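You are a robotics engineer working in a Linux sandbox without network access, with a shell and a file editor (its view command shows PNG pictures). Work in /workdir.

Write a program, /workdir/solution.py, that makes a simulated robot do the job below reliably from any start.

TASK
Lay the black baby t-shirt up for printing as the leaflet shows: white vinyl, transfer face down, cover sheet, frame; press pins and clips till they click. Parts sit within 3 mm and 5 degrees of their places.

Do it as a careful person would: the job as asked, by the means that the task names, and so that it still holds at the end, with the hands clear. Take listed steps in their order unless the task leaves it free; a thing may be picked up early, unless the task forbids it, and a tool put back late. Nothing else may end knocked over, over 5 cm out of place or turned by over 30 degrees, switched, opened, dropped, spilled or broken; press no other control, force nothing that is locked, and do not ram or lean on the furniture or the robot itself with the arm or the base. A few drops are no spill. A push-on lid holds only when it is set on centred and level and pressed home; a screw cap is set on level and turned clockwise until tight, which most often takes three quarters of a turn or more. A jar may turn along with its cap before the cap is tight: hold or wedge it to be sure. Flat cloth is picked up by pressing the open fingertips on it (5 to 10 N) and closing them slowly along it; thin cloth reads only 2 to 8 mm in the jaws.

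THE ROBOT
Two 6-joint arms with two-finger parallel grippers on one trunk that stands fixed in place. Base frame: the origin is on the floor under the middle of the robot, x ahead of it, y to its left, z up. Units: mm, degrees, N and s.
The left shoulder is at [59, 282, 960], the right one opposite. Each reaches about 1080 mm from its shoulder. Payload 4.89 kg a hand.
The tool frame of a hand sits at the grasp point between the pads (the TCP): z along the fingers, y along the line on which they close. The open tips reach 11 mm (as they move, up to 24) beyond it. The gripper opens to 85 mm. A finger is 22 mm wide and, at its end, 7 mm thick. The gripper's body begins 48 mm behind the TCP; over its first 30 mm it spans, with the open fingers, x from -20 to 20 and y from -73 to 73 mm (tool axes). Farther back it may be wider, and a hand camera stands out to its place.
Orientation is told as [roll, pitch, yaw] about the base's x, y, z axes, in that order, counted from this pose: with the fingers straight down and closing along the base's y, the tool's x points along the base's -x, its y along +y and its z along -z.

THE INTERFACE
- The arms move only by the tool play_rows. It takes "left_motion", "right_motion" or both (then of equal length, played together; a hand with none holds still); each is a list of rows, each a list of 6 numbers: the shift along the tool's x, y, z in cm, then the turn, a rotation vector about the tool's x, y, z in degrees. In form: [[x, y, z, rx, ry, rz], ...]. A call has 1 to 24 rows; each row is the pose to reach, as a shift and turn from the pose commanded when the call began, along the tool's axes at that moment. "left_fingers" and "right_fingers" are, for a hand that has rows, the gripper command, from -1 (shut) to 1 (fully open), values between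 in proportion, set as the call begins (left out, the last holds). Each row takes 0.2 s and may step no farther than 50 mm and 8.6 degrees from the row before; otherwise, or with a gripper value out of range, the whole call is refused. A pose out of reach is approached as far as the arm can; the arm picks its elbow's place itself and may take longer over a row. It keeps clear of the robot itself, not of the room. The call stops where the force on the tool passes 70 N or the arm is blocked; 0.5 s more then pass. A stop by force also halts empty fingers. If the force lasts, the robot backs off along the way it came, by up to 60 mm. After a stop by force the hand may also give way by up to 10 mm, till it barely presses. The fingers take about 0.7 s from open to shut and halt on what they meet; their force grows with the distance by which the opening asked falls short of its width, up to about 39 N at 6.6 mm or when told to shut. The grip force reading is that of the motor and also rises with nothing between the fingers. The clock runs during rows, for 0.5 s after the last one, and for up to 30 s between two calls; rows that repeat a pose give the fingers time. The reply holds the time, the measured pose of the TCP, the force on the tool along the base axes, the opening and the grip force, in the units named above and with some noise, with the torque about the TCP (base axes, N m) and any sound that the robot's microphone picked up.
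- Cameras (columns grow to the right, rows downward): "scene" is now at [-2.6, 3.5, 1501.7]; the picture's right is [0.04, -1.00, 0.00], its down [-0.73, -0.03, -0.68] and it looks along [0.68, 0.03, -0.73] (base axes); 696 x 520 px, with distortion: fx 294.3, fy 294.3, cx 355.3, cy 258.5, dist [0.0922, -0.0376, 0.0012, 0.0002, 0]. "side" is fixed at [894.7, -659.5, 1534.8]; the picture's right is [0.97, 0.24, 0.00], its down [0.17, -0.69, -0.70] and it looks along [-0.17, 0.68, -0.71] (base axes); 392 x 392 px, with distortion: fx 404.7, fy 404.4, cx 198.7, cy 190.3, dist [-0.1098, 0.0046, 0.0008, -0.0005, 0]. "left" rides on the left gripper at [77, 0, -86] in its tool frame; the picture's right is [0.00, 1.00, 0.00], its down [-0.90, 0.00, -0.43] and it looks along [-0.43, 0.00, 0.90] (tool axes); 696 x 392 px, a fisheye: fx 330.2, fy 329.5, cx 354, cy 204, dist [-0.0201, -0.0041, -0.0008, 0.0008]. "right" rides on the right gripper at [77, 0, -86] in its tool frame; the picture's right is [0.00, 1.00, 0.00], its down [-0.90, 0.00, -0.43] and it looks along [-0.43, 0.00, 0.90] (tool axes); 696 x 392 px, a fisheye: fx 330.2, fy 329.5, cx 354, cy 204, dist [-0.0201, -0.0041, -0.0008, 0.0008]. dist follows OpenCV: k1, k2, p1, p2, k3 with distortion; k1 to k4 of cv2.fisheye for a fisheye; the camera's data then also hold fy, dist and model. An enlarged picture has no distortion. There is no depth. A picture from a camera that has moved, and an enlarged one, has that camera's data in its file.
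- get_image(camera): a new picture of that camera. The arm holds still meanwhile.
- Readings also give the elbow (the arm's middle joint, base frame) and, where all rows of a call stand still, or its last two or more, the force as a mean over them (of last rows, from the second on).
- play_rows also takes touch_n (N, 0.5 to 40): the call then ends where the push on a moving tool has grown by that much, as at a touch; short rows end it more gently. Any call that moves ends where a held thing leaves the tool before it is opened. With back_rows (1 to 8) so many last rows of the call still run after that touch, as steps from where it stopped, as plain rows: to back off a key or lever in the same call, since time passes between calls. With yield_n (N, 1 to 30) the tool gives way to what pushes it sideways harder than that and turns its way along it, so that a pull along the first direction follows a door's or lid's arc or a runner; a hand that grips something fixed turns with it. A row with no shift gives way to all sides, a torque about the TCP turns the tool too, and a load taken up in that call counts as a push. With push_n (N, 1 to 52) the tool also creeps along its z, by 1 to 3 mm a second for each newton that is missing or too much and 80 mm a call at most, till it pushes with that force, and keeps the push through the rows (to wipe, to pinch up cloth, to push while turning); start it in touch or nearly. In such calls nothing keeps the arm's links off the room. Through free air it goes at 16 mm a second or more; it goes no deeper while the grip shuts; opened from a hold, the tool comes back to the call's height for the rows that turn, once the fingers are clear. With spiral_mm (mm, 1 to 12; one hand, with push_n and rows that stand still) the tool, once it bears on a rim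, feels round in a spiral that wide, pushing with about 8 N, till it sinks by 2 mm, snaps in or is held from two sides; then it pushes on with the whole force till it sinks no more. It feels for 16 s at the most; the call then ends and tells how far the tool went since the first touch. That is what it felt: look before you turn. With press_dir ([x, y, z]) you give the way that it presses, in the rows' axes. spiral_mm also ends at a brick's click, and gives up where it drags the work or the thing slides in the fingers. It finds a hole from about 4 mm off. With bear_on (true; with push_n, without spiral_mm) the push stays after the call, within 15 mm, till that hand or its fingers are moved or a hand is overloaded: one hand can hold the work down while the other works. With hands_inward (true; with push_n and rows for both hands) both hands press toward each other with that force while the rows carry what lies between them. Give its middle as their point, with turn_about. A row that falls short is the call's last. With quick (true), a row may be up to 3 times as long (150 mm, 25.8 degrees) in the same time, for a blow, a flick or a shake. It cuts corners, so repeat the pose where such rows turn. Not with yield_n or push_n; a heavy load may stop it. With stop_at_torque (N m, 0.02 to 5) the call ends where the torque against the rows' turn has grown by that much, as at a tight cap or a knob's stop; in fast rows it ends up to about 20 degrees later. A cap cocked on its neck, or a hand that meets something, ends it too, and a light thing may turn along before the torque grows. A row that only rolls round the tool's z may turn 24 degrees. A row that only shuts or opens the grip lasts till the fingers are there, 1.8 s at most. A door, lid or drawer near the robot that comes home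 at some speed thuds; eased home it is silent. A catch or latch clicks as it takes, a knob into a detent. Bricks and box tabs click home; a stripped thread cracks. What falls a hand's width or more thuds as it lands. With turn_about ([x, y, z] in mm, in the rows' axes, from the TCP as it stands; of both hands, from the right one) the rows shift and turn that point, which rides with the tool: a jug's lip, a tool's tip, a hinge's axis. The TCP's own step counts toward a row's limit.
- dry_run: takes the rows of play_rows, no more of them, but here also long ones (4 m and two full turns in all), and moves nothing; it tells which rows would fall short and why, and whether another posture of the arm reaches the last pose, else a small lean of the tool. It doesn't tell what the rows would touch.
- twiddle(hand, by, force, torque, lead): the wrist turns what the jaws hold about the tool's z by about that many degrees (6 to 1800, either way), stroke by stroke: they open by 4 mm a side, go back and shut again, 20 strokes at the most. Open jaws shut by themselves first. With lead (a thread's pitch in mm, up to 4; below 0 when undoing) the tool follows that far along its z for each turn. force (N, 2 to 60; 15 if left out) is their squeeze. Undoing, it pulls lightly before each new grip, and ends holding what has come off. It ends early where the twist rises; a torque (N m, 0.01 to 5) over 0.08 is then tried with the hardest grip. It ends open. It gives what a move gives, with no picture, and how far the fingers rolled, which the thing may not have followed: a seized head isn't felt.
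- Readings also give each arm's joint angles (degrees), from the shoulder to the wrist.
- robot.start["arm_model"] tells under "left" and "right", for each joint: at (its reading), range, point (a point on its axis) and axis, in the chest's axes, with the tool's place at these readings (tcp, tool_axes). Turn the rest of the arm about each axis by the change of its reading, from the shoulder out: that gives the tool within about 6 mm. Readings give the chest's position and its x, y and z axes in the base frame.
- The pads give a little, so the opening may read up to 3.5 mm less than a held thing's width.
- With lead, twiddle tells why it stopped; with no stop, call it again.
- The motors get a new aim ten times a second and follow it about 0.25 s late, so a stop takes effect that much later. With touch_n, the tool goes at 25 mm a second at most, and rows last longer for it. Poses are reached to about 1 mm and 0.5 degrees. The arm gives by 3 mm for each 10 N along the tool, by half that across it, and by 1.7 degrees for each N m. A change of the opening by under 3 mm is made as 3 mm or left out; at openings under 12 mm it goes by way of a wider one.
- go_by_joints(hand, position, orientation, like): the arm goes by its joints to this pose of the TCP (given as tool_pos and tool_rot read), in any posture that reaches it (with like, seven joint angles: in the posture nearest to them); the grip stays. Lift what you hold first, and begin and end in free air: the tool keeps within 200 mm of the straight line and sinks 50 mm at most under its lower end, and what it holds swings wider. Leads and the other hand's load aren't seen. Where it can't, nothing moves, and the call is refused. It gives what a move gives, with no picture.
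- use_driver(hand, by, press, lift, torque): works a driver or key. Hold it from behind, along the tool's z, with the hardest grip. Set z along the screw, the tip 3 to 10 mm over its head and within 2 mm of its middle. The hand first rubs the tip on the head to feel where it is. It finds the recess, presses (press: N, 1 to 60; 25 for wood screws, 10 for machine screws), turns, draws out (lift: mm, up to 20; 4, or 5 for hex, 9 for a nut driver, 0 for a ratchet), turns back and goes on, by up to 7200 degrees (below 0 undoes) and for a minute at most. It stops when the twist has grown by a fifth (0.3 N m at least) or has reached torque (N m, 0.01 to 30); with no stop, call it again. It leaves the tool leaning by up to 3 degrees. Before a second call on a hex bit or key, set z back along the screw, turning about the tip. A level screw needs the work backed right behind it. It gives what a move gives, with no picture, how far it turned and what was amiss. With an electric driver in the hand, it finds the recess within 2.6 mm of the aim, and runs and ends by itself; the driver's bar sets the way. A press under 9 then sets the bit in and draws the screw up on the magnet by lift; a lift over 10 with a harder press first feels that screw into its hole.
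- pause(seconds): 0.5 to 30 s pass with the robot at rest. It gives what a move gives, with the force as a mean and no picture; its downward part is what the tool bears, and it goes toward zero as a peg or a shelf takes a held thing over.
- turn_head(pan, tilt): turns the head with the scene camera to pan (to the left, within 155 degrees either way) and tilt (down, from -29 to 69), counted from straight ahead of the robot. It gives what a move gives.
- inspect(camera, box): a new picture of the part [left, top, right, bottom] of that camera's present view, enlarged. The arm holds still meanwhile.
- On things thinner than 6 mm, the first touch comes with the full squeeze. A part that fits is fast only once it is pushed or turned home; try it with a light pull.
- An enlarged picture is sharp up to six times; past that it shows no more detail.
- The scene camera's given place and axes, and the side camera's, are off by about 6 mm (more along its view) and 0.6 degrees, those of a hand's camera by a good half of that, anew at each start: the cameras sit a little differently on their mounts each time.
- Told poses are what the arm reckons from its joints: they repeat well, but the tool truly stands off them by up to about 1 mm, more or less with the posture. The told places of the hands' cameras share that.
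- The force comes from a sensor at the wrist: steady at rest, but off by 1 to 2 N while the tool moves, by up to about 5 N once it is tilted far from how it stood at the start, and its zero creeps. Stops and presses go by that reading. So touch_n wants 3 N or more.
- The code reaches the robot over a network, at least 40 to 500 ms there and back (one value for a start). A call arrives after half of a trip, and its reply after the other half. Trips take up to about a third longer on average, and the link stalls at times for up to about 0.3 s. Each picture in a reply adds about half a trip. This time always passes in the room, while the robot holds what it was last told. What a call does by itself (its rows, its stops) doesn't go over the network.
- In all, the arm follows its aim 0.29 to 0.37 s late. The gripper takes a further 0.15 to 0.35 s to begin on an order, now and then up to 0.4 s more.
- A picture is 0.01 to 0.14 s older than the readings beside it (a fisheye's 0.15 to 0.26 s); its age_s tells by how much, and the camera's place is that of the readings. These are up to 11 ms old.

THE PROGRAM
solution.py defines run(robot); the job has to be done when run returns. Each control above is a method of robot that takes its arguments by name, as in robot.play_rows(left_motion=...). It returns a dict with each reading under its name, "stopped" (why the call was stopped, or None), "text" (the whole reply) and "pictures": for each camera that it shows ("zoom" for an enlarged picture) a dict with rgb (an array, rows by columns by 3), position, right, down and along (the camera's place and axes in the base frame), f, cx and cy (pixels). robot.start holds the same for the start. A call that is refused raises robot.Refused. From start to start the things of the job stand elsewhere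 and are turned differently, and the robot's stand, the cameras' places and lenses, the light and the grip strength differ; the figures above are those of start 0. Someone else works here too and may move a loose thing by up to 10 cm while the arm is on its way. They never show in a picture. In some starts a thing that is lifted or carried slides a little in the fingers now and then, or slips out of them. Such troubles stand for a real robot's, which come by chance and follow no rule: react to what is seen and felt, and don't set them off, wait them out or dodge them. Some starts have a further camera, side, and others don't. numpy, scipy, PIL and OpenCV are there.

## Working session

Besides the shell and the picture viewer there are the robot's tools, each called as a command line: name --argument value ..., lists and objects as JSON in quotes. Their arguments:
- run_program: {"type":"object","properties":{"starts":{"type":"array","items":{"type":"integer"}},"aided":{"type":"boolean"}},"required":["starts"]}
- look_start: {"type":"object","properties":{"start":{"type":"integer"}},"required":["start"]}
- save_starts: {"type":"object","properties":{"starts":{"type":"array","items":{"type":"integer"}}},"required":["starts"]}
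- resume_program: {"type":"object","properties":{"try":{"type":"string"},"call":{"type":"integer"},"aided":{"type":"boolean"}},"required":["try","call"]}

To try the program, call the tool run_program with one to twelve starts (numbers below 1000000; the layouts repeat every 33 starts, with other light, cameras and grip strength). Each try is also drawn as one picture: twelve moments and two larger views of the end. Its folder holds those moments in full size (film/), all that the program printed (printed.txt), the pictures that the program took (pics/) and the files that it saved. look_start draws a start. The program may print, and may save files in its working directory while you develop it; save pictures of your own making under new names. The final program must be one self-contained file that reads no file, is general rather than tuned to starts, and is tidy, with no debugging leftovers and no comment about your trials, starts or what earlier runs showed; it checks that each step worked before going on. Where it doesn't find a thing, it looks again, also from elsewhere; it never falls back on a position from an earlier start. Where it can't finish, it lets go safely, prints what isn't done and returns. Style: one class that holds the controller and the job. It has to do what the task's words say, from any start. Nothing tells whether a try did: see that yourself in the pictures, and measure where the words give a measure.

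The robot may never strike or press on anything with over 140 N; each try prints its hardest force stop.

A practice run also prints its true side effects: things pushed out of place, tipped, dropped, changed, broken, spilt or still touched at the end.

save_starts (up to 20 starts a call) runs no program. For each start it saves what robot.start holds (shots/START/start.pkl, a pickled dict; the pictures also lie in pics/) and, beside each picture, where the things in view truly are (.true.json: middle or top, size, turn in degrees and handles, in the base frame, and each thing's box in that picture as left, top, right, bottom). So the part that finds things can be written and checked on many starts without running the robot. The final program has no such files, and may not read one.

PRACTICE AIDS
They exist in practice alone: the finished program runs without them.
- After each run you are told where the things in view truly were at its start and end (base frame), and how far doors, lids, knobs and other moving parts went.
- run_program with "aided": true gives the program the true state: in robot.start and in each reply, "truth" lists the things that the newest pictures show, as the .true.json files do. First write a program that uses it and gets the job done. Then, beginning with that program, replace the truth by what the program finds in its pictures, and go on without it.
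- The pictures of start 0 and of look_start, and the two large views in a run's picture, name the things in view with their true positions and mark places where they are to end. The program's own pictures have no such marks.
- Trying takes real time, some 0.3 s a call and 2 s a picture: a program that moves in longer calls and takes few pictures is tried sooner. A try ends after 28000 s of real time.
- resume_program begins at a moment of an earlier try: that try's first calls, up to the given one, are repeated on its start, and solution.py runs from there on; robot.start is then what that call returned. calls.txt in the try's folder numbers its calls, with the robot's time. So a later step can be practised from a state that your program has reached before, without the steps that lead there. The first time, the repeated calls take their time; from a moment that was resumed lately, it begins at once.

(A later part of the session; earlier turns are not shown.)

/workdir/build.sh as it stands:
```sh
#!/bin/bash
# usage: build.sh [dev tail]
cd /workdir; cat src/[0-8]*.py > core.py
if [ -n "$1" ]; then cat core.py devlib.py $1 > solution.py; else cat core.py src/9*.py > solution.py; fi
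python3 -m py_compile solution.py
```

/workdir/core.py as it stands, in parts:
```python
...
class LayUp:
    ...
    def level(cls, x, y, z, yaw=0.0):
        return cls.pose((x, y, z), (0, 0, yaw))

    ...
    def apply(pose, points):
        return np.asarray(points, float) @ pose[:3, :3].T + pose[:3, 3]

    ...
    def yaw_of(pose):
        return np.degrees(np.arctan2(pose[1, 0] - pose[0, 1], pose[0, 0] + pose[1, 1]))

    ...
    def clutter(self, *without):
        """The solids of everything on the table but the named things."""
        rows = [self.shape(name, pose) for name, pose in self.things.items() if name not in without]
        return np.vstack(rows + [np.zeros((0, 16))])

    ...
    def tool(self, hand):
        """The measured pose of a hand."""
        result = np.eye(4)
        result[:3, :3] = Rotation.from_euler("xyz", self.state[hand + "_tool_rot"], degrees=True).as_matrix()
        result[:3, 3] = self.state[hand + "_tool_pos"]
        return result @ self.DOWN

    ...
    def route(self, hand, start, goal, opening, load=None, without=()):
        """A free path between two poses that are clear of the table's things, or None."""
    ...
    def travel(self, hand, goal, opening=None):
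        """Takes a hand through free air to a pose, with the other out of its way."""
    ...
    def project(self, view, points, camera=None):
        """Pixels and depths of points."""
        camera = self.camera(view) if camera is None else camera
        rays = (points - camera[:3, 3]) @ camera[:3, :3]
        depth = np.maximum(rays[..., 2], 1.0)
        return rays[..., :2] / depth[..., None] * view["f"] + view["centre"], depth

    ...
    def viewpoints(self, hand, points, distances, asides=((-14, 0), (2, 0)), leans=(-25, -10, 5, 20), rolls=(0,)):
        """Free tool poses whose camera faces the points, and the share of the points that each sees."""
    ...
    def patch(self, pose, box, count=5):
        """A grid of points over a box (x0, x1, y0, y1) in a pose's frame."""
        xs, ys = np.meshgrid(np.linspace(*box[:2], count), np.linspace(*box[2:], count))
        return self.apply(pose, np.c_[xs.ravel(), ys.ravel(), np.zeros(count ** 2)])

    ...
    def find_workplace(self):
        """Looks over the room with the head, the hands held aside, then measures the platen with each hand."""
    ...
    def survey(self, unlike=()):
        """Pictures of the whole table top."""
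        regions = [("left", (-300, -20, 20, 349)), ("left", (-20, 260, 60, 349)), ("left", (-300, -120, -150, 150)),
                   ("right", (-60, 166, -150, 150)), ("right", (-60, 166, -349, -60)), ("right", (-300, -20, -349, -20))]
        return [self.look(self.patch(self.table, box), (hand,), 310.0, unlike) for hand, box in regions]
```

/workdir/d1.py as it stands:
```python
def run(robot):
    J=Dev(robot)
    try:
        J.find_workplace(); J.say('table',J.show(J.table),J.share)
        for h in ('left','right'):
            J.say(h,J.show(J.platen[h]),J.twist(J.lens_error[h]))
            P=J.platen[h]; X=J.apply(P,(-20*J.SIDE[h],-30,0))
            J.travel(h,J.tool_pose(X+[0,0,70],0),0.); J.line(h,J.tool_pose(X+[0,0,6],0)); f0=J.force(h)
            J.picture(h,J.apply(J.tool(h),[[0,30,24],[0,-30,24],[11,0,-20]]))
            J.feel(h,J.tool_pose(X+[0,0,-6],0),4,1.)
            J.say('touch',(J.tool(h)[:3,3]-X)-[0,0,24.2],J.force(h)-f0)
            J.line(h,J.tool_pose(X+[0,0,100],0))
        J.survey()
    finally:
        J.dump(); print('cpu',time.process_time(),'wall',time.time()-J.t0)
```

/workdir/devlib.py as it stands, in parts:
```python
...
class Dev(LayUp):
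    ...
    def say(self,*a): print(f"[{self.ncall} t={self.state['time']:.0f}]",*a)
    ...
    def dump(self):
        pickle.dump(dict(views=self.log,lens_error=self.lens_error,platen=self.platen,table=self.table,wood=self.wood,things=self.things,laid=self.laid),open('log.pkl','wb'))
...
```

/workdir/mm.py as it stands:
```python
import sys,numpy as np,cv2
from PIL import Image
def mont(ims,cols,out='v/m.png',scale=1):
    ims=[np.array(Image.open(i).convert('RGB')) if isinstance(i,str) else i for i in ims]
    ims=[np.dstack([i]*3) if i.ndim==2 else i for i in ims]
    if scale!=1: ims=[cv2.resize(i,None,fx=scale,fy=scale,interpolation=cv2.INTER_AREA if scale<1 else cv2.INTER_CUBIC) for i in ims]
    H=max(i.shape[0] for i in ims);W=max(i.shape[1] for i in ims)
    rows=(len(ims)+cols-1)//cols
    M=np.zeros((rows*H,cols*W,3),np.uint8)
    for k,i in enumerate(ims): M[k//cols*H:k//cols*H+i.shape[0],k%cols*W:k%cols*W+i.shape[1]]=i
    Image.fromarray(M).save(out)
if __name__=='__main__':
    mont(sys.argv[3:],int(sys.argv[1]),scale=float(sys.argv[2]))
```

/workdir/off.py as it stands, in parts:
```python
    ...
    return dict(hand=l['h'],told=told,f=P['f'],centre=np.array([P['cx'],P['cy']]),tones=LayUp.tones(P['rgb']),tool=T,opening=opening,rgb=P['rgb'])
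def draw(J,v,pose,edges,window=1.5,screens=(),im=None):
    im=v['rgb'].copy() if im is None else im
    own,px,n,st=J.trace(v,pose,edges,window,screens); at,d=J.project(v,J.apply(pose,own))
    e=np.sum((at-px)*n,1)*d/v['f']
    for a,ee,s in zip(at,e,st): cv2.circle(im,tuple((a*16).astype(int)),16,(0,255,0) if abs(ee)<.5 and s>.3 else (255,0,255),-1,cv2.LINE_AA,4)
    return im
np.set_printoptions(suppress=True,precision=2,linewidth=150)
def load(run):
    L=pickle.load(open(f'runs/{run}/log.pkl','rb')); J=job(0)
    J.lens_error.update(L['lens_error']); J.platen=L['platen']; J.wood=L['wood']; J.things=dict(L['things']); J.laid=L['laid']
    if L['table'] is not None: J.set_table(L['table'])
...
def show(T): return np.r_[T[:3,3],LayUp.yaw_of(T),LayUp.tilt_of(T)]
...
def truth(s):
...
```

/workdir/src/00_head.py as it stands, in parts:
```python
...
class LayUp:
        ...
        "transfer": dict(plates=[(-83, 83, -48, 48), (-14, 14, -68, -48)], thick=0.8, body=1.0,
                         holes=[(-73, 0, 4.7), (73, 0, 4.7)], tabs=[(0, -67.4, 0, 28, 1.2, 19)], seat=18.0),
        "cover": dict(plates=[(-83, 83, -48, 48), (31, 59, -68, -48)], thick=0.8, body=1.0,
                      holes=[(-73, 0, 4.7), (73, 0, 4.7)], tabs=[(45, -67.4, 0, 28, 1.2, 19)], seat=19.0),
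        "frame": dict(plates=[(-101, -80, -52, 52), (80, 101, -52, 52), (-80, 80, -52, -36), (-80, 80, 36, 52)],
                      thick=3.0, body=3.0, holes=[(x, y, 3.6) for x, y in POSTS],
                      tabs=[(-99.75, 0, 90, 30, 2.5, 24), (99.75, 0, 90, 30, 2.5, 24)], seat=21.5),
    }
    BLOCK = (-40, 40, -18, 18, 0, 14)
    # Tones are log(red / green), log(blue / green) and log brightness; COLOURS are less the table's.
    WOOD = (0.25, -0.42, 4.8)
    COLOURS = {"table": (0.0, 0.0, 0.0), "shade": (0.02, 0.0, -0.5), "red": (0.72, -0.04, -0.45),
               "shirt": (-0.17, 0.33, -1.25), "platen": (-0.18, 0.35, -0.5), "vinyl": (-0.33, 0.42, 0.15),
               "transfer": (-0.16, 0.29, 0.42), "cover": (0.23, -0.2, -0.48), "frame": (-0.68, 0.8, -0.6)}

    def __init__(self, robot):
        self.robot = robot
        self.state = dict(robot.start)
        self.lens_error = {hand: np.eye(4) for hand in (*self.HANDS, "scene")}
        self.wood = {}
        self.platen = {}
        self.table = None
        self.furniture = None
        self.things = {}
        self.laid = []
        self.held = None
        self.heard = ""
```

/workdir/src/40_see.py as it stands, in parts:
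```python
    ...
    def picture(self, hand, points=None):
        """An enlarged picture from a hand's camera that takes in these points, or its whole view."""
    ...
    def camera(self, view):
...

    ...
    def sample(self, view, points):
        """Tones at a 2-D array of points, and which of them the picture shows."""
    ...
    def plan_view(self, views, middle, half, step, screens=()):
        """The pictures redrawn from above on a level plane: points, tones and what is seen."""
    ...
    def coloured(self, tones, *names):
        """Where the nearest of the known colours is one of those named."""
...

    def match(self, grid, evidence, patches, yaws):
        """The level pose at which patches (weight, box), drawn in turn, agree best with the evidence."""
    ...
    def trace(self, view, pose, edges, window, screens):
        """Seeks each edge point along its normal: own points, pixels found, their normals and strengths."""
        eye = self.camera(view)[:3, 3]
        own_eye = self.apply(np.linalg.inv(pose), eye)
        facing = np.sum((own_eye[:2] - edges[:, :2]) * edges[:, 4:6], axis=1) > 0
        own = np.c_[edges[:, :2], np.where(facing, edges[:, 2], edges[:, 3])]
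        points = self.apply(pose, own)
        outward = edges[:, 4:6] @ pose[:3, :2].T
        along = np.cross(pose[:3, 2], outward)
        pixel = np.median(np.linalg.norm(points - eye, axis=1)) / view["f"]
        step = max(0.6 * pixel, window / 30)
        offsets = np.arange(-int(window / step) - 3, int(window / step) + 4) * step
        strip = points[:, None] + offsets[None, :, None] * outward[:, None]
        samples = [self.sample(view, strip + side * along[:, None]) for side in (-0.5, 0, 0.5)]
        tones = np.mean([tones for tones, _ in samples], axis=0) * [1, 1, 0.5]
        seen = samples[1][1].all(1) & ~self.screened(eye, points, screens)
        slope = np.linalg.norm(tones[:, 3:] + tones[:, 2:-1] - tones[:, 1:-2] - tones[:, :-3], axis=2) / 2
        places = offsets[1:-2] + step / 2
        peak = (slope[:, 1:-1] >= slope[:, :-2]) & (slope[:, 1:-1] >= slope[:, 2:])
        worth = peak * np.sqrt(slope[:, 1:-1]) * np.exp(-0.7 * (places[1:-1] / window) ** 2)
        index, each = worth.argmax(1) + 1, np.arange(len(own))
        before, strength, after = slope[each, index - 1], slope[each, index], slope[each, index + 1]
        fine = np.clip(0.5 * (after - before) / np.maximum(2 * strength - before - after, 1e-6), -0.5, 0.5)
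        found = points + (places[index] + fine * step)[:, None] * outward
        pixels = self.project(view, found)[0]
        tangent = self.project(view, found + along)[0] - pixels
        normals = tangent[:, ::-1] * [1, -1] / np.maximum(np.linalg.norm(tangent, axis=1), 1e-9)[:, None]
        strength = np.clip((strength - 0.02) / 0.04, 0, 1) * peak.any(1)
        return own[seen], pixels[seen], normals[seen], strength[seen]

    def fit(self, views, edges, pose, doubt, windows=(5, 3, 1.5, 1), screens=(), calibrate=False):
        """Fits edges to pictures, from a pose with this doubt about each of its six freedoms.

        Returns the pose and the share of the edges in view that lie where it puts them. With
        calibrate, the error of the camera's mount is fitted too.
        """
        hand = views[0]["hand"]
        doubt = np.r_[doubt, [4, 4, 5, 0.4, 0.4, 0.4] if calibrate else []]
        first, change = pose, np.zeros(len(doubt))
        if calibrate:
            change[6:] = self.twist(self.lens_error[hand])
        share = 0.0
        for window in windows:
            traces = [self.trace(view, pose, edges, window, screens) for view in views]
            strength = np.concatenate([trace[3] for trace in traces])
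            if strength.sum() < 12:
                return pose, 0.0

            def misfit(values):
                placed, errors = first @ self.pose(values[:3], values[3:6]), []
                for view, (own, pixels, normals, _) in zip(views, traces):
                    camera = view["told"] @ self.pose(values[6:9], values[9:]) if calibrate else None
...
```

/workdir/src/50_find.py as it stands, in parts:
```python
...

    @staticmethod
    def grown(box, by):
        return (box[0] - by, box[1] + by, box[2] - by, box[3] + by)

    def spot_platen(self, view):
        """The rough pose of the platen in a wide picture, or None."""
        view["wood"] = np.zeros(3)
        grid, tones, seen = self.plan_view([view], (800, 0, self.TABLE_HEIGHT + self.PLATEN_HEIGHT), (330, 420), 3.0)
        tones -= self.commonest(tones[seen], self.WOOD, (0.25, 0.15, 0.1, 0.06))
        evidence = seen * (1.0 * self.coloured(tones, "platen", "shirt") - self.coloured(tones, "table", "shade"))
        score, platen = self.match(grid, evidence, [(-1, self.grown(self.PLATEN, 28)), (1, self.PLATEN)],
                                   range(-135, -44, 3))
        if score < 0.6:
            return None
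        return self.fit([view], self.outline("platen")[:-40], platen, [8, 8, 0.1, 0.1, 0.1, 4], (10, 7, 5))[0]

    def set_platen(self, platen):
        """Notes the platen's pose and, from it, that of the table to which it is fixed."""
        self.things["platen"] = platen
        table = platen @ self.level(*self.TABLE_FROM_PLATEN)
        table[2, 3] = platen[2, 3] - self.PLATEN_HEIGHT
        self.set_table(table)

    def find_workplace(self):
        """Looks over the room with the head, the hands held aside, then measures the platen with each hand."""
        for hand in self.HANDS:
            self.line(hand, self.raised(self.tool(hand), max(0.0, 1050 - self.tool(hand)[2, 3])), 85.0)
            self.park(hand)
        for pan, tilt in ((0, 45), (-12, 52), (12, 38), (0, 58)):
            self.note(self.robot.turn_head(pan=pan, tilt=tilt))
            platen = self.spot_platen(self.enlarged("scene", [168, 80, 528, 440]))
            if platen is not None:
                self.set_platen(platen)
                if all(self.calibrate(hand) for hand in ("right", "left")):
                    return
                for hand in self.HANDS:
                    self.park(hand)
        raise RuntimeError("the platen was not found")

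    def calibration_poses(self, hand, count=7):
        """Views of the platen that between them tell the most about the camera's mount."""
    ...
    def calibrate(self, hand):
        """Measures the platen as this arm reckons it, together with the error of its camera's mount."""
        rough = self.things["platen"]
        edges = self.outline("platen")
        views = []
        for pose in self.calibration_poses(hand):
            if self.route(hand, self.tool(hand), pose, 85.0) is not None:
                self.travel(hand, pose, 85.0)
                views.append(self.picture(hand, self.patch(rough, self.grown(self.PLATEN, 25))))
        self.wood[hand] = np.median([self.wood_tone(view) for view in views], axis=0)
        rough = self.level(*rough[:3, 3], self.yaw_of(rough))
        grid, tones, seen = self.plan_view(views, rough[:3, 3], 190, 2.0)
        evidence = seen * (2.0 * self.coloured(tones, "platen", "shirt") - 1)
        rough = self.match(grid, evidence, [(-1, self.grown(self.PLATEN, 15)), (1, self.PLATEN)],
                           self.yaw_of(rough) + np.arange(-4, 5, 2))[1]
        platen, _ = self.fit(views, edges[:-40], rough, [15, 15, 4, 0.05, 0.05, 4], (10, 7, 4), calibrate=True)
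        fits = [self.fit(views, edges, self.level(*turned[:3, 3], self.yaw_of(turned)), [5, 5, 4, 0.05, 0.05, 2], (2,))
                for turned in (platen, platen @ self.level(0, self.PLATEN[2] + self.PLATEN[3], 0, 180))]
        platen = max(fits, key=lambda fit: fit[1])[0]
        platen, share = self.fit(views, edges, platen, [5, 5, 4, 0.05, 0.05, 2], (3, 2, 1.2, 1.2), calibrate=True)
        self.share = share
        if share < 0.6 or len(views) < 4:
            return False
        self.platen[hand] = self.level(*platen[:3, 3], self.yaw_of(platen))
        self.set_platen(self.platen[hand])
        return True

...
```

View /workdir/v/m.png

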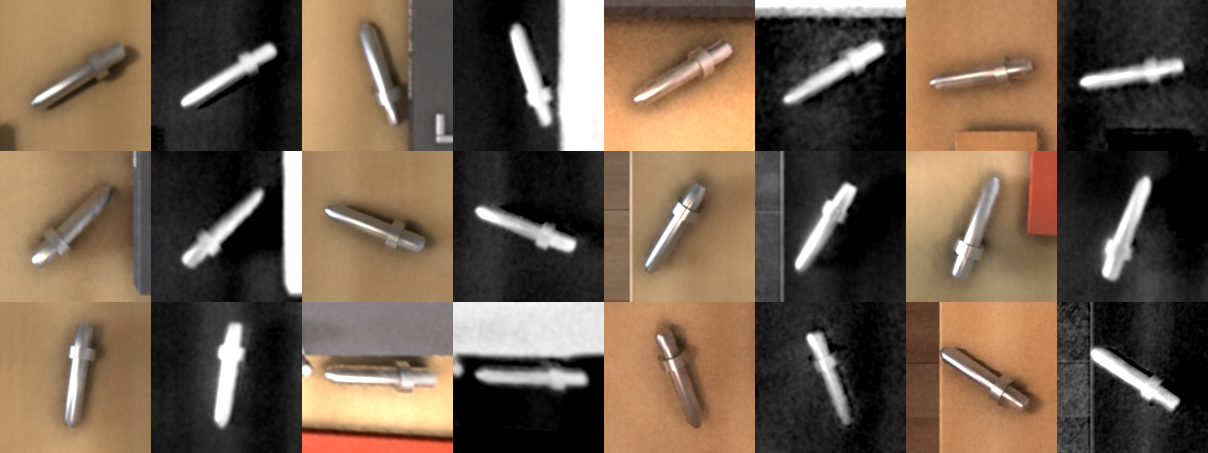

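```bash
cd /workdir && python3 - <<'E'
p='src/40_see.py'; s=open(p).read()
a=s.index('    @staticmethod\n    def edges'); b=s.index('        pixel = np.median(np.linalg.norm(points - eye')
s=s[:a]+'''    @staticmethod
    def plate_edges(eye, plates, holes, bottom, top, step=2.5):
        """Rows (point, outward, along) on the outline of joined plates and their holes, seen from the eye."""
        points = []
        for x0, x1, y0, y1 in plates:
            xs = np.linspace(x0 + 1.2, x1 - 1.2, int((x1 - x0) / step) + 1)
            ys = np.linspace(y0 + 1.2, y1 - 1.2, int((y1 - y0) / step) + 1)
            points += [(x, y, 0, out) for x in xs for y, out in ((y0, -1), (y1, 1))]
            points += [(x, y, out, 0) for y in ys for x, out in ((x0, -1), (x1, 1))]
        points = [(x, y, nx, ny) for x, y, nx, ny in points
                  if not any(x0 < x + nx < x1 and y0 < y + ny < y1 for x0, x1, y0, y1 in plates)]
        ring = np.linspace(0, 2 * np.pi, 20, endpoint=False)
        points += [(x + r * np.cos(a), y + r * np.sin(a), -np.cos(a), -np.sin(a)) for x, y, r in holes for a in ring]
        x, y, nx, ny = np.array(points, float).T
        facing = (eye[0] - x) * nx + (eye[1] - y) * ny > 0
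        return np.c_[x, y, np.where(facing, bottom, top), nx, ny, 0 * x, -ny, nx, 0 * x]

    @classmethod
    def tab_edges(cls, eye, tab):
        """The same for the upright of a tab."""
        x, y, turn, width, gauge, top = tab
        frame = cls.level(x, y, 0, turn)
        own_eye = cls.apply(np.linalg.inv(frame), eye)
        back = -np.sign(own_eye[1]) * gauge / 2
        rows = [(at, back, top, 0, 0, 1, 1, 0, 0) for at in np.arange(1 - width / 2, width / 2, 2)]
        rows += [(s * width / 2, back if s * own_eye[0] > width / 2 else -back, z, s, 0, 0, 0, 0, 1)
                 for s in (-1, 1) for z in np.arange(7, top, 2)]
        rows = np.array(rows).reshape(-1, 3, 3) @ frame[:3, :3].T
        return rows.reshape(-1, 9) + np.r_[frame[:3, 3], np.zeros(6)]

    @staticmethod
    def turned_edges(eye, profile):
        """The same for a round part with a profile of (height, radius)."""
        up = np.array([0, 0, 1.0])
        sight = eye - up * profile[-1][0] / 2
        sight /= np.linalg.norm(sight)
        side = np.cross(up, sight) / np.hypot(*sight[:2])
        rows = []
        for (z0, r0), (z1, r1) in zip(profile, profile[1:]):
            count = int((z1 - z0) * np.hypot(*sight[:2]))
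            for share, s in itertools.product((np.arange(count) + 0.5) / max(count, 1), (-1, 1)):
                along = s * (r1 - r0) * side + (z1 - z0) * up
                rows.append(np.r_[s * (r0 + share * (r1 - r0)) * side + (z0 + share * (z1 - z0)) * up,
                                  s * side, along / np.linalg.norm(along)])
        for (z, radius), end in ((profile[0], -1), (profile[-1], 1)):
            for angle in np.linspace(0.3, np.pi - 0.3, int(2.5 * radius)):
                radial = np.cos(angle) * side - np.sign(end * sight[2]) * np.sin(angle) * np.cross(side, up)
                along = np.cross(up, radial)
                outward = np.cross(sight, along)
                outward *= np.sign(outward @ (radial + end * up)) / np.linalg.norm(outward)
                rows.append(np.r_[radius * radial + z * up, outward, along])
        return np.array(rows)

    def outline(self, name, eye):
        """The edges by which a thing's pose is measured, seen from an eye in the thing's frame."""
        kind = self.kind(name)
        if kind in self.ROUND:
            return self.turned_edges(eye, self.ROUND[kind])
        if kind == "platen":
            return np.vstack([self.plate_edges(eye, [self.PLATEN], [], -12.0, 0.0, 4.0),
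                              self.plate_edges(eye, [], [(x, y, 4.7) for x, y in self.PIN_HOLES], 0.0, 0.0)])
        if kind == "block":
            return np.vstack([self.plate_edges(eye, [self.BLOCK[:4]], [], *self.BLOCK[4:]),
                              self.plate_edges(eye, [], self.BLOCK_HOLES, self.BLOCK[5], self.BLOCK[5])])
        part = self.FLAT[kind]
        return np.vstack([self.plate_edges(eye, part["plates"], part["holes"], 0.0, part["thick"])]
                         + [self.tab_edges(eye, tab) for tab in part["tabs"]])

    def trace(self, view, name, pose, window, screens):
        """Seeks each edge point along its normal: own points, pixels found, their normals and strengths."""
        eye = self.camera(view)[:3, 3]
        edges = self.outline(name, self.apply(np.linalg.inv(pose), eye))
        own = edges[:, :3]
        points = self.apply(pose, own)
        outward, along = edges[:, 3:6] @ pose[:3, :3].T, edges[:, 6:] @ pose[:3, :3].T
'''+s[b:]
s=s.replace("axis=0) * [1, 1, 0.5]\n        seen = samples","axis=0)\n        tones *= [1, 1, 0 if self.kind(name) in self.ROUND else 0.5]\n        seen = samples")
s=s.replace("def fit(self, views, edges, pose,","def fit(self, views, name, pose,").replace("self.trace(view, pose, edges, window, screens)","self.trace(view, name, pose, window, screens)").replace('"""Fits edges to pictures,','"""Fits a thing\'s edges to pictures,')
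open(p,'w').write(s)

p='src/50_find.py'; s=open(p).read()
s=s.replace('self.outline("platen")[:-40]','"platen"').replace('        edges = self.outline("platen")\n','')
a=s.index('        platen, _ = self.fit(views, edges[:-40]'); b=s.index('        self.share = share')
s=s[:a]+'''        platen, share = self.fit(views, "platen", rough, [15, 15, 4, 0.05, 0.05, 4], (10, 7, 4, 3, 2, 1.2, 1.2),
                                 calibrate=True)
'''+s[b:]
open(p,'w').write(s)

p='src/00_head.py'; s=open(p).read()
s=s.replace('''    BLOCK = (-40, 40, -18, 18, 0, 14)
''','''    # Round parts, as (height, radius) from the lower end.
    ROUND = {"pin": ((0, 4), (11, 4), (11, 6.5), (16, 6.5), (16, 4), (44, 4), (47, 2)),
             "clip": ((0, 8), (17, 8), (18, 7))}
    BLOCK, BLOCK_HOLES = (-40, 40, -18, 18, 0, 14), ((-22.0, 0, 4.7), (22.0, 0, 4.7))
''')
open(p,'w').write(s)
E
cat > src/55_spot.py <<'E'
    # ------------------------------------------------------------------ finding the parts

    def screens(self, *without, margin=0.0):
        """The solids that may hide a thing: the furniture and all other things."""
        rows = self.clutter(*without)
        rows[:, 12:15] += margin
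        return np.vstack([self.furniture, rows])

    def table_plan(self, views, near, span, step, screens):
        """A plan view of the table's top round a point, or of all of it."""
        middle = self.table[:3, 3] if near is None else np.r_[near[:2], self.table[2, 3]]
        grid, tones, seen = self.plan_view(views, middle, self.TABLE_HALF if near is None else span, step, screens)
        inside = np.abs(self.apply(np.linalg.inv(self.table), grid)[..., :2]) < np.subtract(self.TABLE_HALF, 2)
        return grid, tones, seen & inside.all(2)

    def spot_flat(self, name, views, near=None):
        """The pose of a flat part that lies on the table, or None."""
        screens = self.screens(name)
        grid, tones, seen = self.table_plan(views, near, 230, 2.5, screens)
        part = self.FLAT[name]
        plates = part["plates"] if name == "frame" else part["plates"][:1]
        patches = [(-1, self.grown(plate, 8)) for plate in plates] + [(1, plate) for plate in plates]
        if name in ("vinyl", "transfer"):
            patches.append((0, (-35, 35, -35, 35)))
        if name == "shirt":
            patches = [(-1, self.grown(self.CLOTH, 14)), (0, self.grown(self.CLOTH, 6)), (1, self.CLOTH)]
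        evidence = seen * (2.0 * self.coloured(tones, "red" if name == "pad" else name) - 1)
        middle = self.level(0, np.mean([box[2:] for _, box in patches]), 0)
        centred = [(weight, np.subtract(box, [0, 0, middle[1, 3], middle[1, 3]])) for weight, box in patches]
        score, rough = self.match(grid, evidence, centred, range(0, 180, 3))
        self.scores = [score]
        if score < 0.3:
            return None
        close = sorted(views, key=lambda view: np.linalg.norm(view["told"][:3, 3] - rough[:3, 3]))[:3]
        fits = []
        for turn in (0, 90, 180, 270) if name == "shirt" else (0, 180):
            pose = rough @ self.level(0, 0, 0, turn) @ np.linalg.inv(middle)
            fits.append(self.fit(close, name, pose, [6, 6, 0.05, 0.02, 0.02, 4], (7, 4, 2.5, 1.5), screens))
        self.scores += [fit[1] for fit in fits]
        pose, share = max(fits, key=lambda fit: fit[1])
        return pose if share > 0.4 else None

    def spot_block(self, views):
        """The pose of the wooden pin block, by its two dark holes, or None."""
        screens = self.screens("block", margin=3.0)
        best = (0.4, None)
        for view in views:
            grid, tones, seen = self.table_plan([view], None, None, 1.5, screens)
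            dark = cv2.morphologyEx(tones[..., 2], cv2.MORPH_BLACKHAT, np.ones((9, 9), np.uint8))
            evidence = seen * np.clip(dark - 0.4, 0, 0.5) * (np.abs(tones[..., 0]) < 0.3)
            holes = [(1, (x - 3, x + 3, -3, 3)) for x, _, _ in self.BLOCK_HOLES]
            score, rough = self.match(grid, 2 * evidence, holes, range(0, 180, 8))
            if score > 0.6:
                rough[:2, 3] = self.sighted(view, rough[:3, 3], self.BLOCK[5])[:2]
                pose, share = self.fit([view], "block", rough, [4, 4, 0.05, 0.02, 0.02, 5], (4, 2.5, 1.5), screens)
                best = max(best, (share, pose), key=lambda option: option[0])
        self.scores = [best[0]]
        return best[1]

    def sighted(self, view, point, height):
        """The point at a height that lies before a point of the table in a picture."""
        eye = self.camera(view)[:3, 3]
        return point + (eye - point) * height / (eye[2] - point[2])

    def lying_pin(self, middle, heading):
        """The pose of a pin that rests on its collar and its tip."""
        return (self.level(*middle[:2], self.table[2, 3] + 5.8, heading) @ self.pose(turn=(0, 95.1, 0))
                @ self.pose((0, 0, -self.PIN_LENGTH / 2)))

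    @staticmethod
    def likeness(kind, tones):
        """How much tones are like a clip's red or a pin's bare metal."""
        return tones[..., 0] / 0.7 if kind == "clip" else (tones[..., 1] - tones[..., 0] / 2) / 0.22

    def collar_seen(self, view, pose):
        """How much more metal shows beside the pin at its collar than at the like place near its tip."""
        eye = self.apply(np.linalg.inv(pose), self.camera(view)[:3, 3])
        side = np.array([-eye[1], eye[0], 0]) / np.hypot(*eye[:2])
        collar = np.array([s * r * side + (0, 0, z) for s in (-1, 1) for r in (4.7, 5.5) for z in (12, 13.5, 15)])
        points = np.stack([collar, collar * [1, 1, -1] + (0, 0, self.PIN_LENGTH)])
        metal = self.likeness("pin", self.sample(view, self.apply(pose, points))[0]).mean(1)
        return metal[0] - metal[1]

    def spot_small(self, kind, view, without, near=None, span=60):
        """Pins or clips on the table in one picture, as (merit, pose)."""
        screens = self.screens(*without, margin=1.5)
        grid, tones, seen = self.table_plan([view], near, span, 1.0, screens)
        like = np.float32(self.likeness(kind, tones))
        if kind == "pin":
            like = cv2.morphologyEx(like * seen, cv2.MORPH_TOPHAT, np.ones((21, 21), np.uint8))
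        evidence = seen * np.clip(4 * like - 2, -1, 1)
        heat = cv2.GaussianBlur(np.float32(evidence > 0), (0, 0), 4)
        found = []
        for _ in range(8):
            _, peak, _, (column, row) = cv2.minMaxLoc(heat)
            if peak < 0.35:
                break
            if kind == "clip":
                rough = self.level(*self.sighted(view, grid[row, column], self.CLIP_HEIGHT / 2)[:2], self.table[2, 3])
                pose, merit = self.fit([view], kind, rough, [5, 5, 0.05, 0.02, 0.02, 0.02], (5, 3, 1.5, 1), screens)
                cv2.circle(heat, (column, row), 15, 0, -1)
            else:
                part = np.s_[max(row - 42, 0):row + 43, max(column - 42, 0):column + 43]
                _, rough = self.match(grid[part], evidence[part], [(-1, (-28, 28, -8, 8)), (1, (-23, 23, -4, 4))],
                                      range(0, 180, 5))
                middle = self.sighted(view, rough[:3, 3], 5.8)
                fits = [self.fit([view], kind, self.lying_pin(middle, self.yaw_of(rough) + turn),
                                 [0.1, 4, 4, 6, 0.1, 0.02], (3, 2, 1.2, 1), screens) for turn in (0, 180)]
                pose, merit = max(fits, key=lambda fit: self.collar_seen(view, fit[0]))
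                self.scores = [self.collar_seen(view, fit[0]) for fit in fits]
                cv2.circle(heat, (column, row), 12, 0, -1)
                heat[np.abs(self.apply(np.linalg.inv(rough), grid)[..., :2] / (28, 8)).max(2) < 1] = 0
            edges = self.outline(kind, self.apply(np.linalg.inv(pose), self.camera(view)[:3, 3]))
            merit *= len(self.trace(view, kind, pose, 1.0, screens)[0]) / len(edges)
            if merit > 0.4:
                found.append((merit, pose))
        return found

    def middle(self, name, pose):
        """The middle of a thing."""
        kind = self.kind(name)
        if kind in self.ROUND:
            return self.apply(pose, (0, 0, self.ROUND[kind][-1][0] / 2))
        return self.apply(pose, (0, np.mean(self.FLAT[kind]["plates"][0][2:]) if kind in ("pad", "shirt") else 0, 0))

    def take_stock(self, views):
        """Finds every part that isn't laid yet; returns the names of those not found."""
        loose = [name for name in self.PARTS if name not in self.laid]
        for name in loose + ["block"]:
            self.things.pop(name, None)
        for name in [name for name in loose if name in self.FLAT] + ["block"]:
            pose = self.spot_block(views) if name == "block" else self.spot_flat(name, views)
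            self.dbg.append((name, self.scores))
            if pose is not None:
                self.things[name] = pose
        for kind in ("clip", "pin"):
            found = sorted((item for view in views for item in self.spot_small(kind, view, ())), key=lambda item: -item[0])
            self.dbg.append((kind, [(round(m, 2), *self.middle(kind, p)[:2].round()) for m, p in found]))
            names, taken = [name for name in loose if self.kind(name) == kind], []
            for _, pose in found:
                middle = self.middle(kind, pose)
                if names and all(np.linalg.norm(middle - other) > 12 for other in taken):
                    taken.append(middle)
                    self.things[names.pop(0)] = pose
        return [name for name in loose if name not in self.things]

E
python3 - <<'E'
p='/workdir/src/00_head.py'; s=open(p).read()
s=s.replace('''    # Round parts,''','''    CLOTH = (-57, 57, -47, 80)
    PARTS = ("pad", "pin 1", "pin 2", "shirt", "vinyl", "transfer", "cover", "frame",
             "clip 1", "clip 2", "clip 3", "clip 4")
    # Round parts,''').replace('''        self.heard = ""
''','''        self.heard = ""
        self.dbg = []
''')
open(p,'w').write(s)
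E
cat > t4.py <<'E'
from off import *
import sys,time
NM={'silicone pad':('pad',24.5),'black baby t-shirt':('shirt',28.5),'white vinyl sheet':('vinyl',-10),'sunrise transfer card':('transfer',-10),'brown cover sheet':('cover',-10),'hold-down frame':('frame',0),'pin block':('block',0),'register pin':('pin',0),'push clip':('clip',0)}
def compare(J,tr):
    out=[]
    for t in tr:
        if t['name'] not in NM: continue
        k,o=NM[t['name']]; c=np.array(t['centre'])
        cand=[(n,p) for n,p in J.things.items() if J.kind(n)==k]
        if not cand: out.append(f'{k}:MISSING'); continue
        f=lambda n,p:(J.middle(n,p) if k in J.ROUND else J.apply(p,(0,o,0)))
        n,p=min(cand,key=lambda x:np.linalg.norm(f(*x)[:2]-c[:2])); e=np.linalg.norm(f(n,p)[:2]-c[:2])
        m=180 if k in('frame','block') else 360
        out.append(f'{k}:{e:.1f}'+('' if k in J.ROUND else f"/{(J.yaw_of(p)-t['yaw']+m/2)%m-m/2:.0f}"))
    return ' '.join(out)
if __name__=='__main__':
  for r in sys.argv[2:]:
    J,V=load(r); S=[v for v in V if 'survey' in v['tag']][:6]; t=time.time(); J.laid=[]
    miss=J.take_stock(S); print(r,miss,round(time.time()-t,1),compare(J,truth(int(r.split('start')[1])%33)))
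    if sys.argv[1]=='v':
        for n,sc in J.dbg: print('    ',n,np.array(sc).round(2).tolist())
E
./build.sh d1.py && python3 t4.py v 007_start1 007_start12 && python3 t4.py q 007_start3 007_start7 007_start15 007_start18
```

```text
007_start1 [] 37.4 pad:11.9/180 shirt:0.2/0 vinyl:0.2/0 transfer:0.2/-0 cover:0.3/0 frame:0.4/0 pin:1.6 pin:2.2 clip:1.5 clip:0.2 clip:1.8 clip:0.6 block:0.5/0
     pad [0.9, 0.71, 0.6]
     shirt [0.94, 0.13, 0.08, 0.59, 0.05]
     vinyl [0.87, 0.8, 0.97]
     transfer [0.89, 0.88, 0.96]
     cover [0.8, 0.56, 0.78]
     frame [0.75, 0.79, 0.79]
     block [0.55]
     clip [[0.87, 559.0, -331.0], [0.82, 589.0, -12.0], [0.78, 589.0, -12.0], [0.68, 592.0, 216.0], [0.67, 602.0, -171.0], [0.64, 603.0, -171.0]]
     pin [[0.61, 858.0, 73.0], [0.58, 652.0, -61.0], [0.49, 651.0, -61.0]]
007_start12 ['shirt'] 35.8 pad:14.8/180 shirt:MISSING vinyl:0.6/-1 transfer:1.2/-1 cover:0.8/1 frame:0.5/1 pin:2.8 pin:1.8 clip:2.0 clip:2.0 clip:2.4 clip:0.5 block:2.3/-0
     pad [0.92, 0.72, 0.67]
     shirt [0.95, 0.25, 0.05, 0.34, 0.08]
     vinyl [0.86, 0.66, 0.76]
     transfer [0.91, 0.71, 0.78]
     cover [0.88, 0.38, 0.49]
     frame [0.8, 0.58, 0.58]
     block [0.83]
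     clip [[0.78, 677.0, -16.0], [0.77, 677.0, -15.0], [0.76, 689.0, 63.0], [0.71, 655.0, -108.0], [0.7, 782.0, 60.0], [0.67, 688.0, 62.0], [0.59, 653.0, -108.0], [0.42, 869.0, 154.0]]
     pin [[0.63, 609.0, 18.0], [0.58, 683.0, 249.0], [0.52, 873.0, 154.0], [0.48, 609.0, 19.0]]
007_start3 [] 40.7 pad:12.0/180 shirt:0.7/-0 vinyl:0.5/-1 transfer:1.0/-1 cover:1.0/0 frame:1.5/0 pin:0.8 pin:0.7 clip:1.0 clip:0.9 clip:1.6 clip:0.3 block:MISSING
007_start7 [] 36.5 pad:13.5/-180 shirt:1.2/-0 vinyl:1.5/0 transfer:1.1/-1 cover:1.4/-0 frame:1.3/0 pin:1.2 pin:1.9 clip:1.2 clip:1.6 clip:1.0 clip:1.6 block:1.4/-0
007_start15 [] 35.5 pad:12.8/180 shirt:0.3/-0 vinyl:0.8/-0 transfer:0.5/-0 cover:0.4/-0 frame:0.8/0 pin:1.4 pin:3.1 clip:0.5 clip:0.9 clip:0.6 clip:0.9 block:0.6/0
007_start18 ['shirt'] 32.3 pad:0.7/0 shirt:MISSING vinyl:1.5/-0 transfer:0.9/-0 cover:1.9/-0 frame:1.0/-0 pin:198.0 pin:0.8 clip:1.4 clip:1.5 clip:1.3 clip:0.7 block:MISSING
```

```bash
cd /workdir && python3 - <<'E'
s=open('off.py').read()
a=s.index('def draw'); b=s.index('np.set_print')
s=s[:a]+'''def draw(J,v,name,pose,window=1.5,screens=(),crop=True,size=600,gain=True):
    own,px,n,st=J.trace(v,name,pose,window,screens); at,d=J.project(v,J.apply(pose,own))
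    e=np.sum((at-px)*n,1)*d/v['f']
    im=v['rgb']; lo=np.zeros(2); k=1.
    if crop and len(at):
        c=(at.min(0)+at.max(0))/2; h=np.ptp(at,axis=0).max()/2*1.15+4; lo=c-h; k=size/(2*h)
        im=cv2.warpAffine(im,np.array([[k,0,-k*lo[0]],[0,k,-k*lo[1]]]),(size,size),flags=cv2.INTER_CUBIC)
    if gain: im=np.clip(255*(im/max(np.percentile(im,97),1)*.9)**.8,0,255).astype(np.uint8)
    im=np.ascontiguousarray(im)
    for a,ee,s in zip((at-lo)*k,e,st): cv2.circle(im,tuple((a*16).astype(int)),14,(0,255,0) if abs(ee)<.5 and s>.3 else (255,0,255),-1,cv2.LINE_AA,4)
    return im
'''+s[b:]
open('off.py','w').write(s)
E
python3 - <<'E'
from t4 import *
ims=[]
for s in (12,15):
    J,V=load(f'007_start{s}'); S=V[-6:]
    for t in truth(s):
        if t['name'] in ('silicone pad','black baby t-shirt'):
            k,o=NM[t['name']]; p=J.level(*t['centre'][:2],J.table[2,3],t['yaw'])@J.level(0,-o,0)
            v=min(S,key=lambda v:np.linalg.norm(v['told'][:3,3]-p[:3,3]))
            p,sh=J.fit([v],k,p,[3,3,.05,.02,.02,2],(3,2,1.5)); print(k,sh,show(p),v['told'][:3,3]); ims.append(draw(J,v,k,p,size=700))
mont(ims,2)
E
```

```text
pad 0.6283783783783784 [766.57 193.64 720.93 -87.25   0.  ] [825.95 107.96 966.45]
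shirt 0.5376044568245125 [971.49 165.18 720.93 -93.43   0.  ] [825.95 107.96 966.45]
pad 0.0 [695.56 205.29 720.68 -86.     0.  ] [ 779.88    6.45 1010.18]
shirt 0.5181058495821727 [956.   246.26 720.68 -83.84   0.  ] [ 824.39  165.33 1081.81]
```

View /workdir/v/m.png

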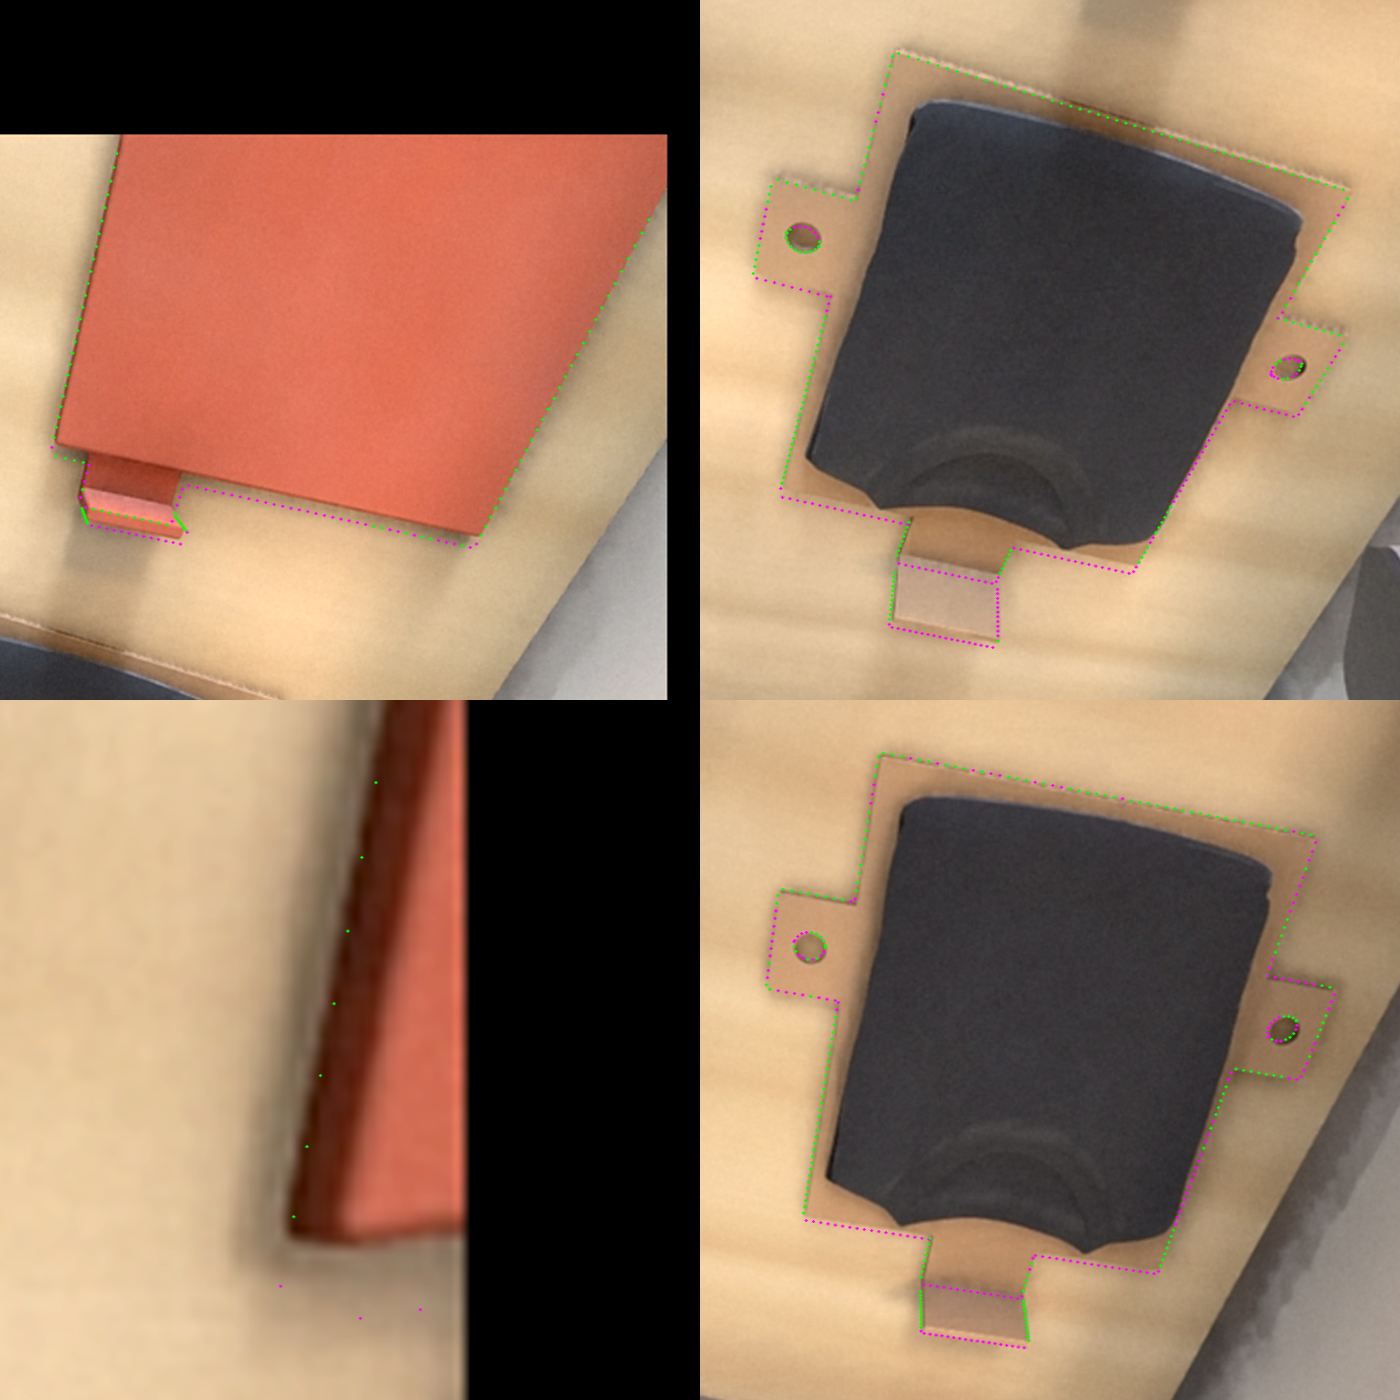

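```bash
cd /workdir && cat >> devlib.py <<'E'
    NM={'silicone pad':('pad',24.5),'black baby t-shirt':('shirt',28.5),'white vinyl sheet':('vinyl',-10),'sunrise transfer card':('transfer',-10),'brown cover sheet':('cover',-10),'hold-down frame':('frame',0),'pin block':('block',0),'register pin':('pin',0),'push clip':('clip',0)}
E
cat > d2.py <<'E'
def run(robot):
    J=Dev(robot)
    try:
        J.find_workplace()
        J.say(J.take_stock(J.survey()))
        for name,hand,box,dist in (('pad','left',(-70,70,-65,115),200),('shirt','left',(-90,90,-65,125),210),('frame','right',(-108,108,-58,58),210),('vinyl','right',(-88,88,-80,52),190),('cover','right',(-88,88,-80,52),190),('block','left',(-46,46,-24,24),200),('pin 1',None,(-30,30,-30,30),200),('clip 1',None,(-18,18,-18,18),200)):
            if name=='shirt' and name not in J.things: J.things[name]=J.level(971.5,165.2,720.9,-93.4)
            if name not in J.things: continue
            p=J.things[name]
            if hand is None:
                m=J.middle(name,p); p=J.level(*m); hand='left' if m[1]>J.table[1,3] else 'right'
            pts=J.patch(p,box)
            poses,sh=J.viewpoints(hand,pts,(dist,dist*1.2),leans=(-35,-25,-10,5,20),rolls=(-30,0,30)); poses=poses[sh>=min(.99,np.sort(sh)[-12])]
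            eyes=(poses@J.LENS)[:,:3,3]; ch=[int(np.argmin(np.linalg.norm(eyes[:,:2]-pts.mean(0)[:2],axis=1)))]
            for i in range(4): ch.append(int(np.argmax(np.min([np.linalg.norm(eyes-eyes[c],axis=1) for c in ch],0))))
            for c in ch:
                if J.route(hand,J.tool(hand),poses[c],85.) is None: continue
                J.travel(hand,poses[c],85.); J.picture(hand,pts); J.log[-1]['of']=name
    finally:
        J.dump(); print('cpu',time.process_time(),'wall',time.time()-J.t0)
E
./build.sh d2.py
```

```text
(no output)
```

run_program --starts '[12]'

```text
start 12: the program ran to its end; ended at 418 s after 155 calls; force stops 0; side effects: none; picture: runs/008_start12/film.png
truly, at the start (base frame, mm): silicone pad middle [792.0, 194.0, 732.0], turned -87.0 degrees; black baby t-shirt middle [1000.0, 164.0, 735.0], turned -93.0 degrees; white vinyl sheet middle [842.0, -291.0, 729.0], turned -91.0 degrees; sunrise transfer card middle [980.0, -272.0, 729.0], turned -91.0 degrees; brown cover sheet middle [667.0, -252.0, 729.0], turned -68.0 degrees; hold-down frame middle [956.0, -61.0, 732.0], turned -85.0 degrees; register pin middle [612.0, 17.0, 726.0], turned 121.0 degrees; register pin middle [685.0, 249.0, 726.0], turned -69.0 degrees; push clip middle [691.0, 62.0, 729.0], turned -18.0 degrees; push clip middle [784.0, 60.0, 729.0], turned 104.0 degrees; push clip middle [679.0, -16.0, 729.0], turned 172.0 degrees; push clip middle [655.0, -108.0, 729.0], turned 118.0 degrees; pin block middle [650.0, 165.0, 727.0], turned -90.0 degrees; microfibre cloth middle [782.0, 502.0, 903.0], its own corners [[658.0, 372.0, 903.0], [902.0, 376.0, 904.0], [900.0, 623.0, 903.0], [657.0, 619.0, 904.0]], 100% lying open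; sponge middle [960.0, 390.0, 916.0]
truly, at the end (base frame, mm): silicone pad middle [792.0, 194.0, 732.0], turned -87.0 degrees; black baby t-shirt middle [1000.0, 164.0, 735.0], turned -93.0 degrees; white vinyl sheet middle [842.0, -291.0, 729.0], turned -91.0 degrees; sunrise transfer card middle [980.0, -272.0, 729.0], turned -91.0 degrees; brown cover sheet middle [667.0, -252.0, 729.0], turned -68.0 degrees; hold-down frame middle [956.0, -61.0, 732.0], turned -85.0 degrees; register pin middle [612.0, 17.0, 726.0], turned 121.0 degrees; register pin middle [685.0, 249.0, 726.0], turned -69.0 degrees; push clip middle [691.0, 62.0, 729.0], turned -18.0 degrees; push clip middle [784.0, 60.0, 729.0], turned 104.0 degrees; push clip middle [679.0, -16.0, 729.0], turned 172.0 degrees; push clip middle [655.0, -108.0, 729.0], turned 118.0 degrees; pin block middle [650.0, 165.0, 727.0], turned -90.0 degrees; microfibre cloth middle [782.0, 502.0, 903.0], its own corners [[658.0, 372.0, 903.0], [902.0, 376.0, 904.0], [900.0, 623.0, 903.0], [657.0, 619.0, 904.0]], 100% lying open; sponge middle [960.0, 390.0, 916.0]
[54 t=123] []
cpu 42.973247305 wall 330.1661262512207
```

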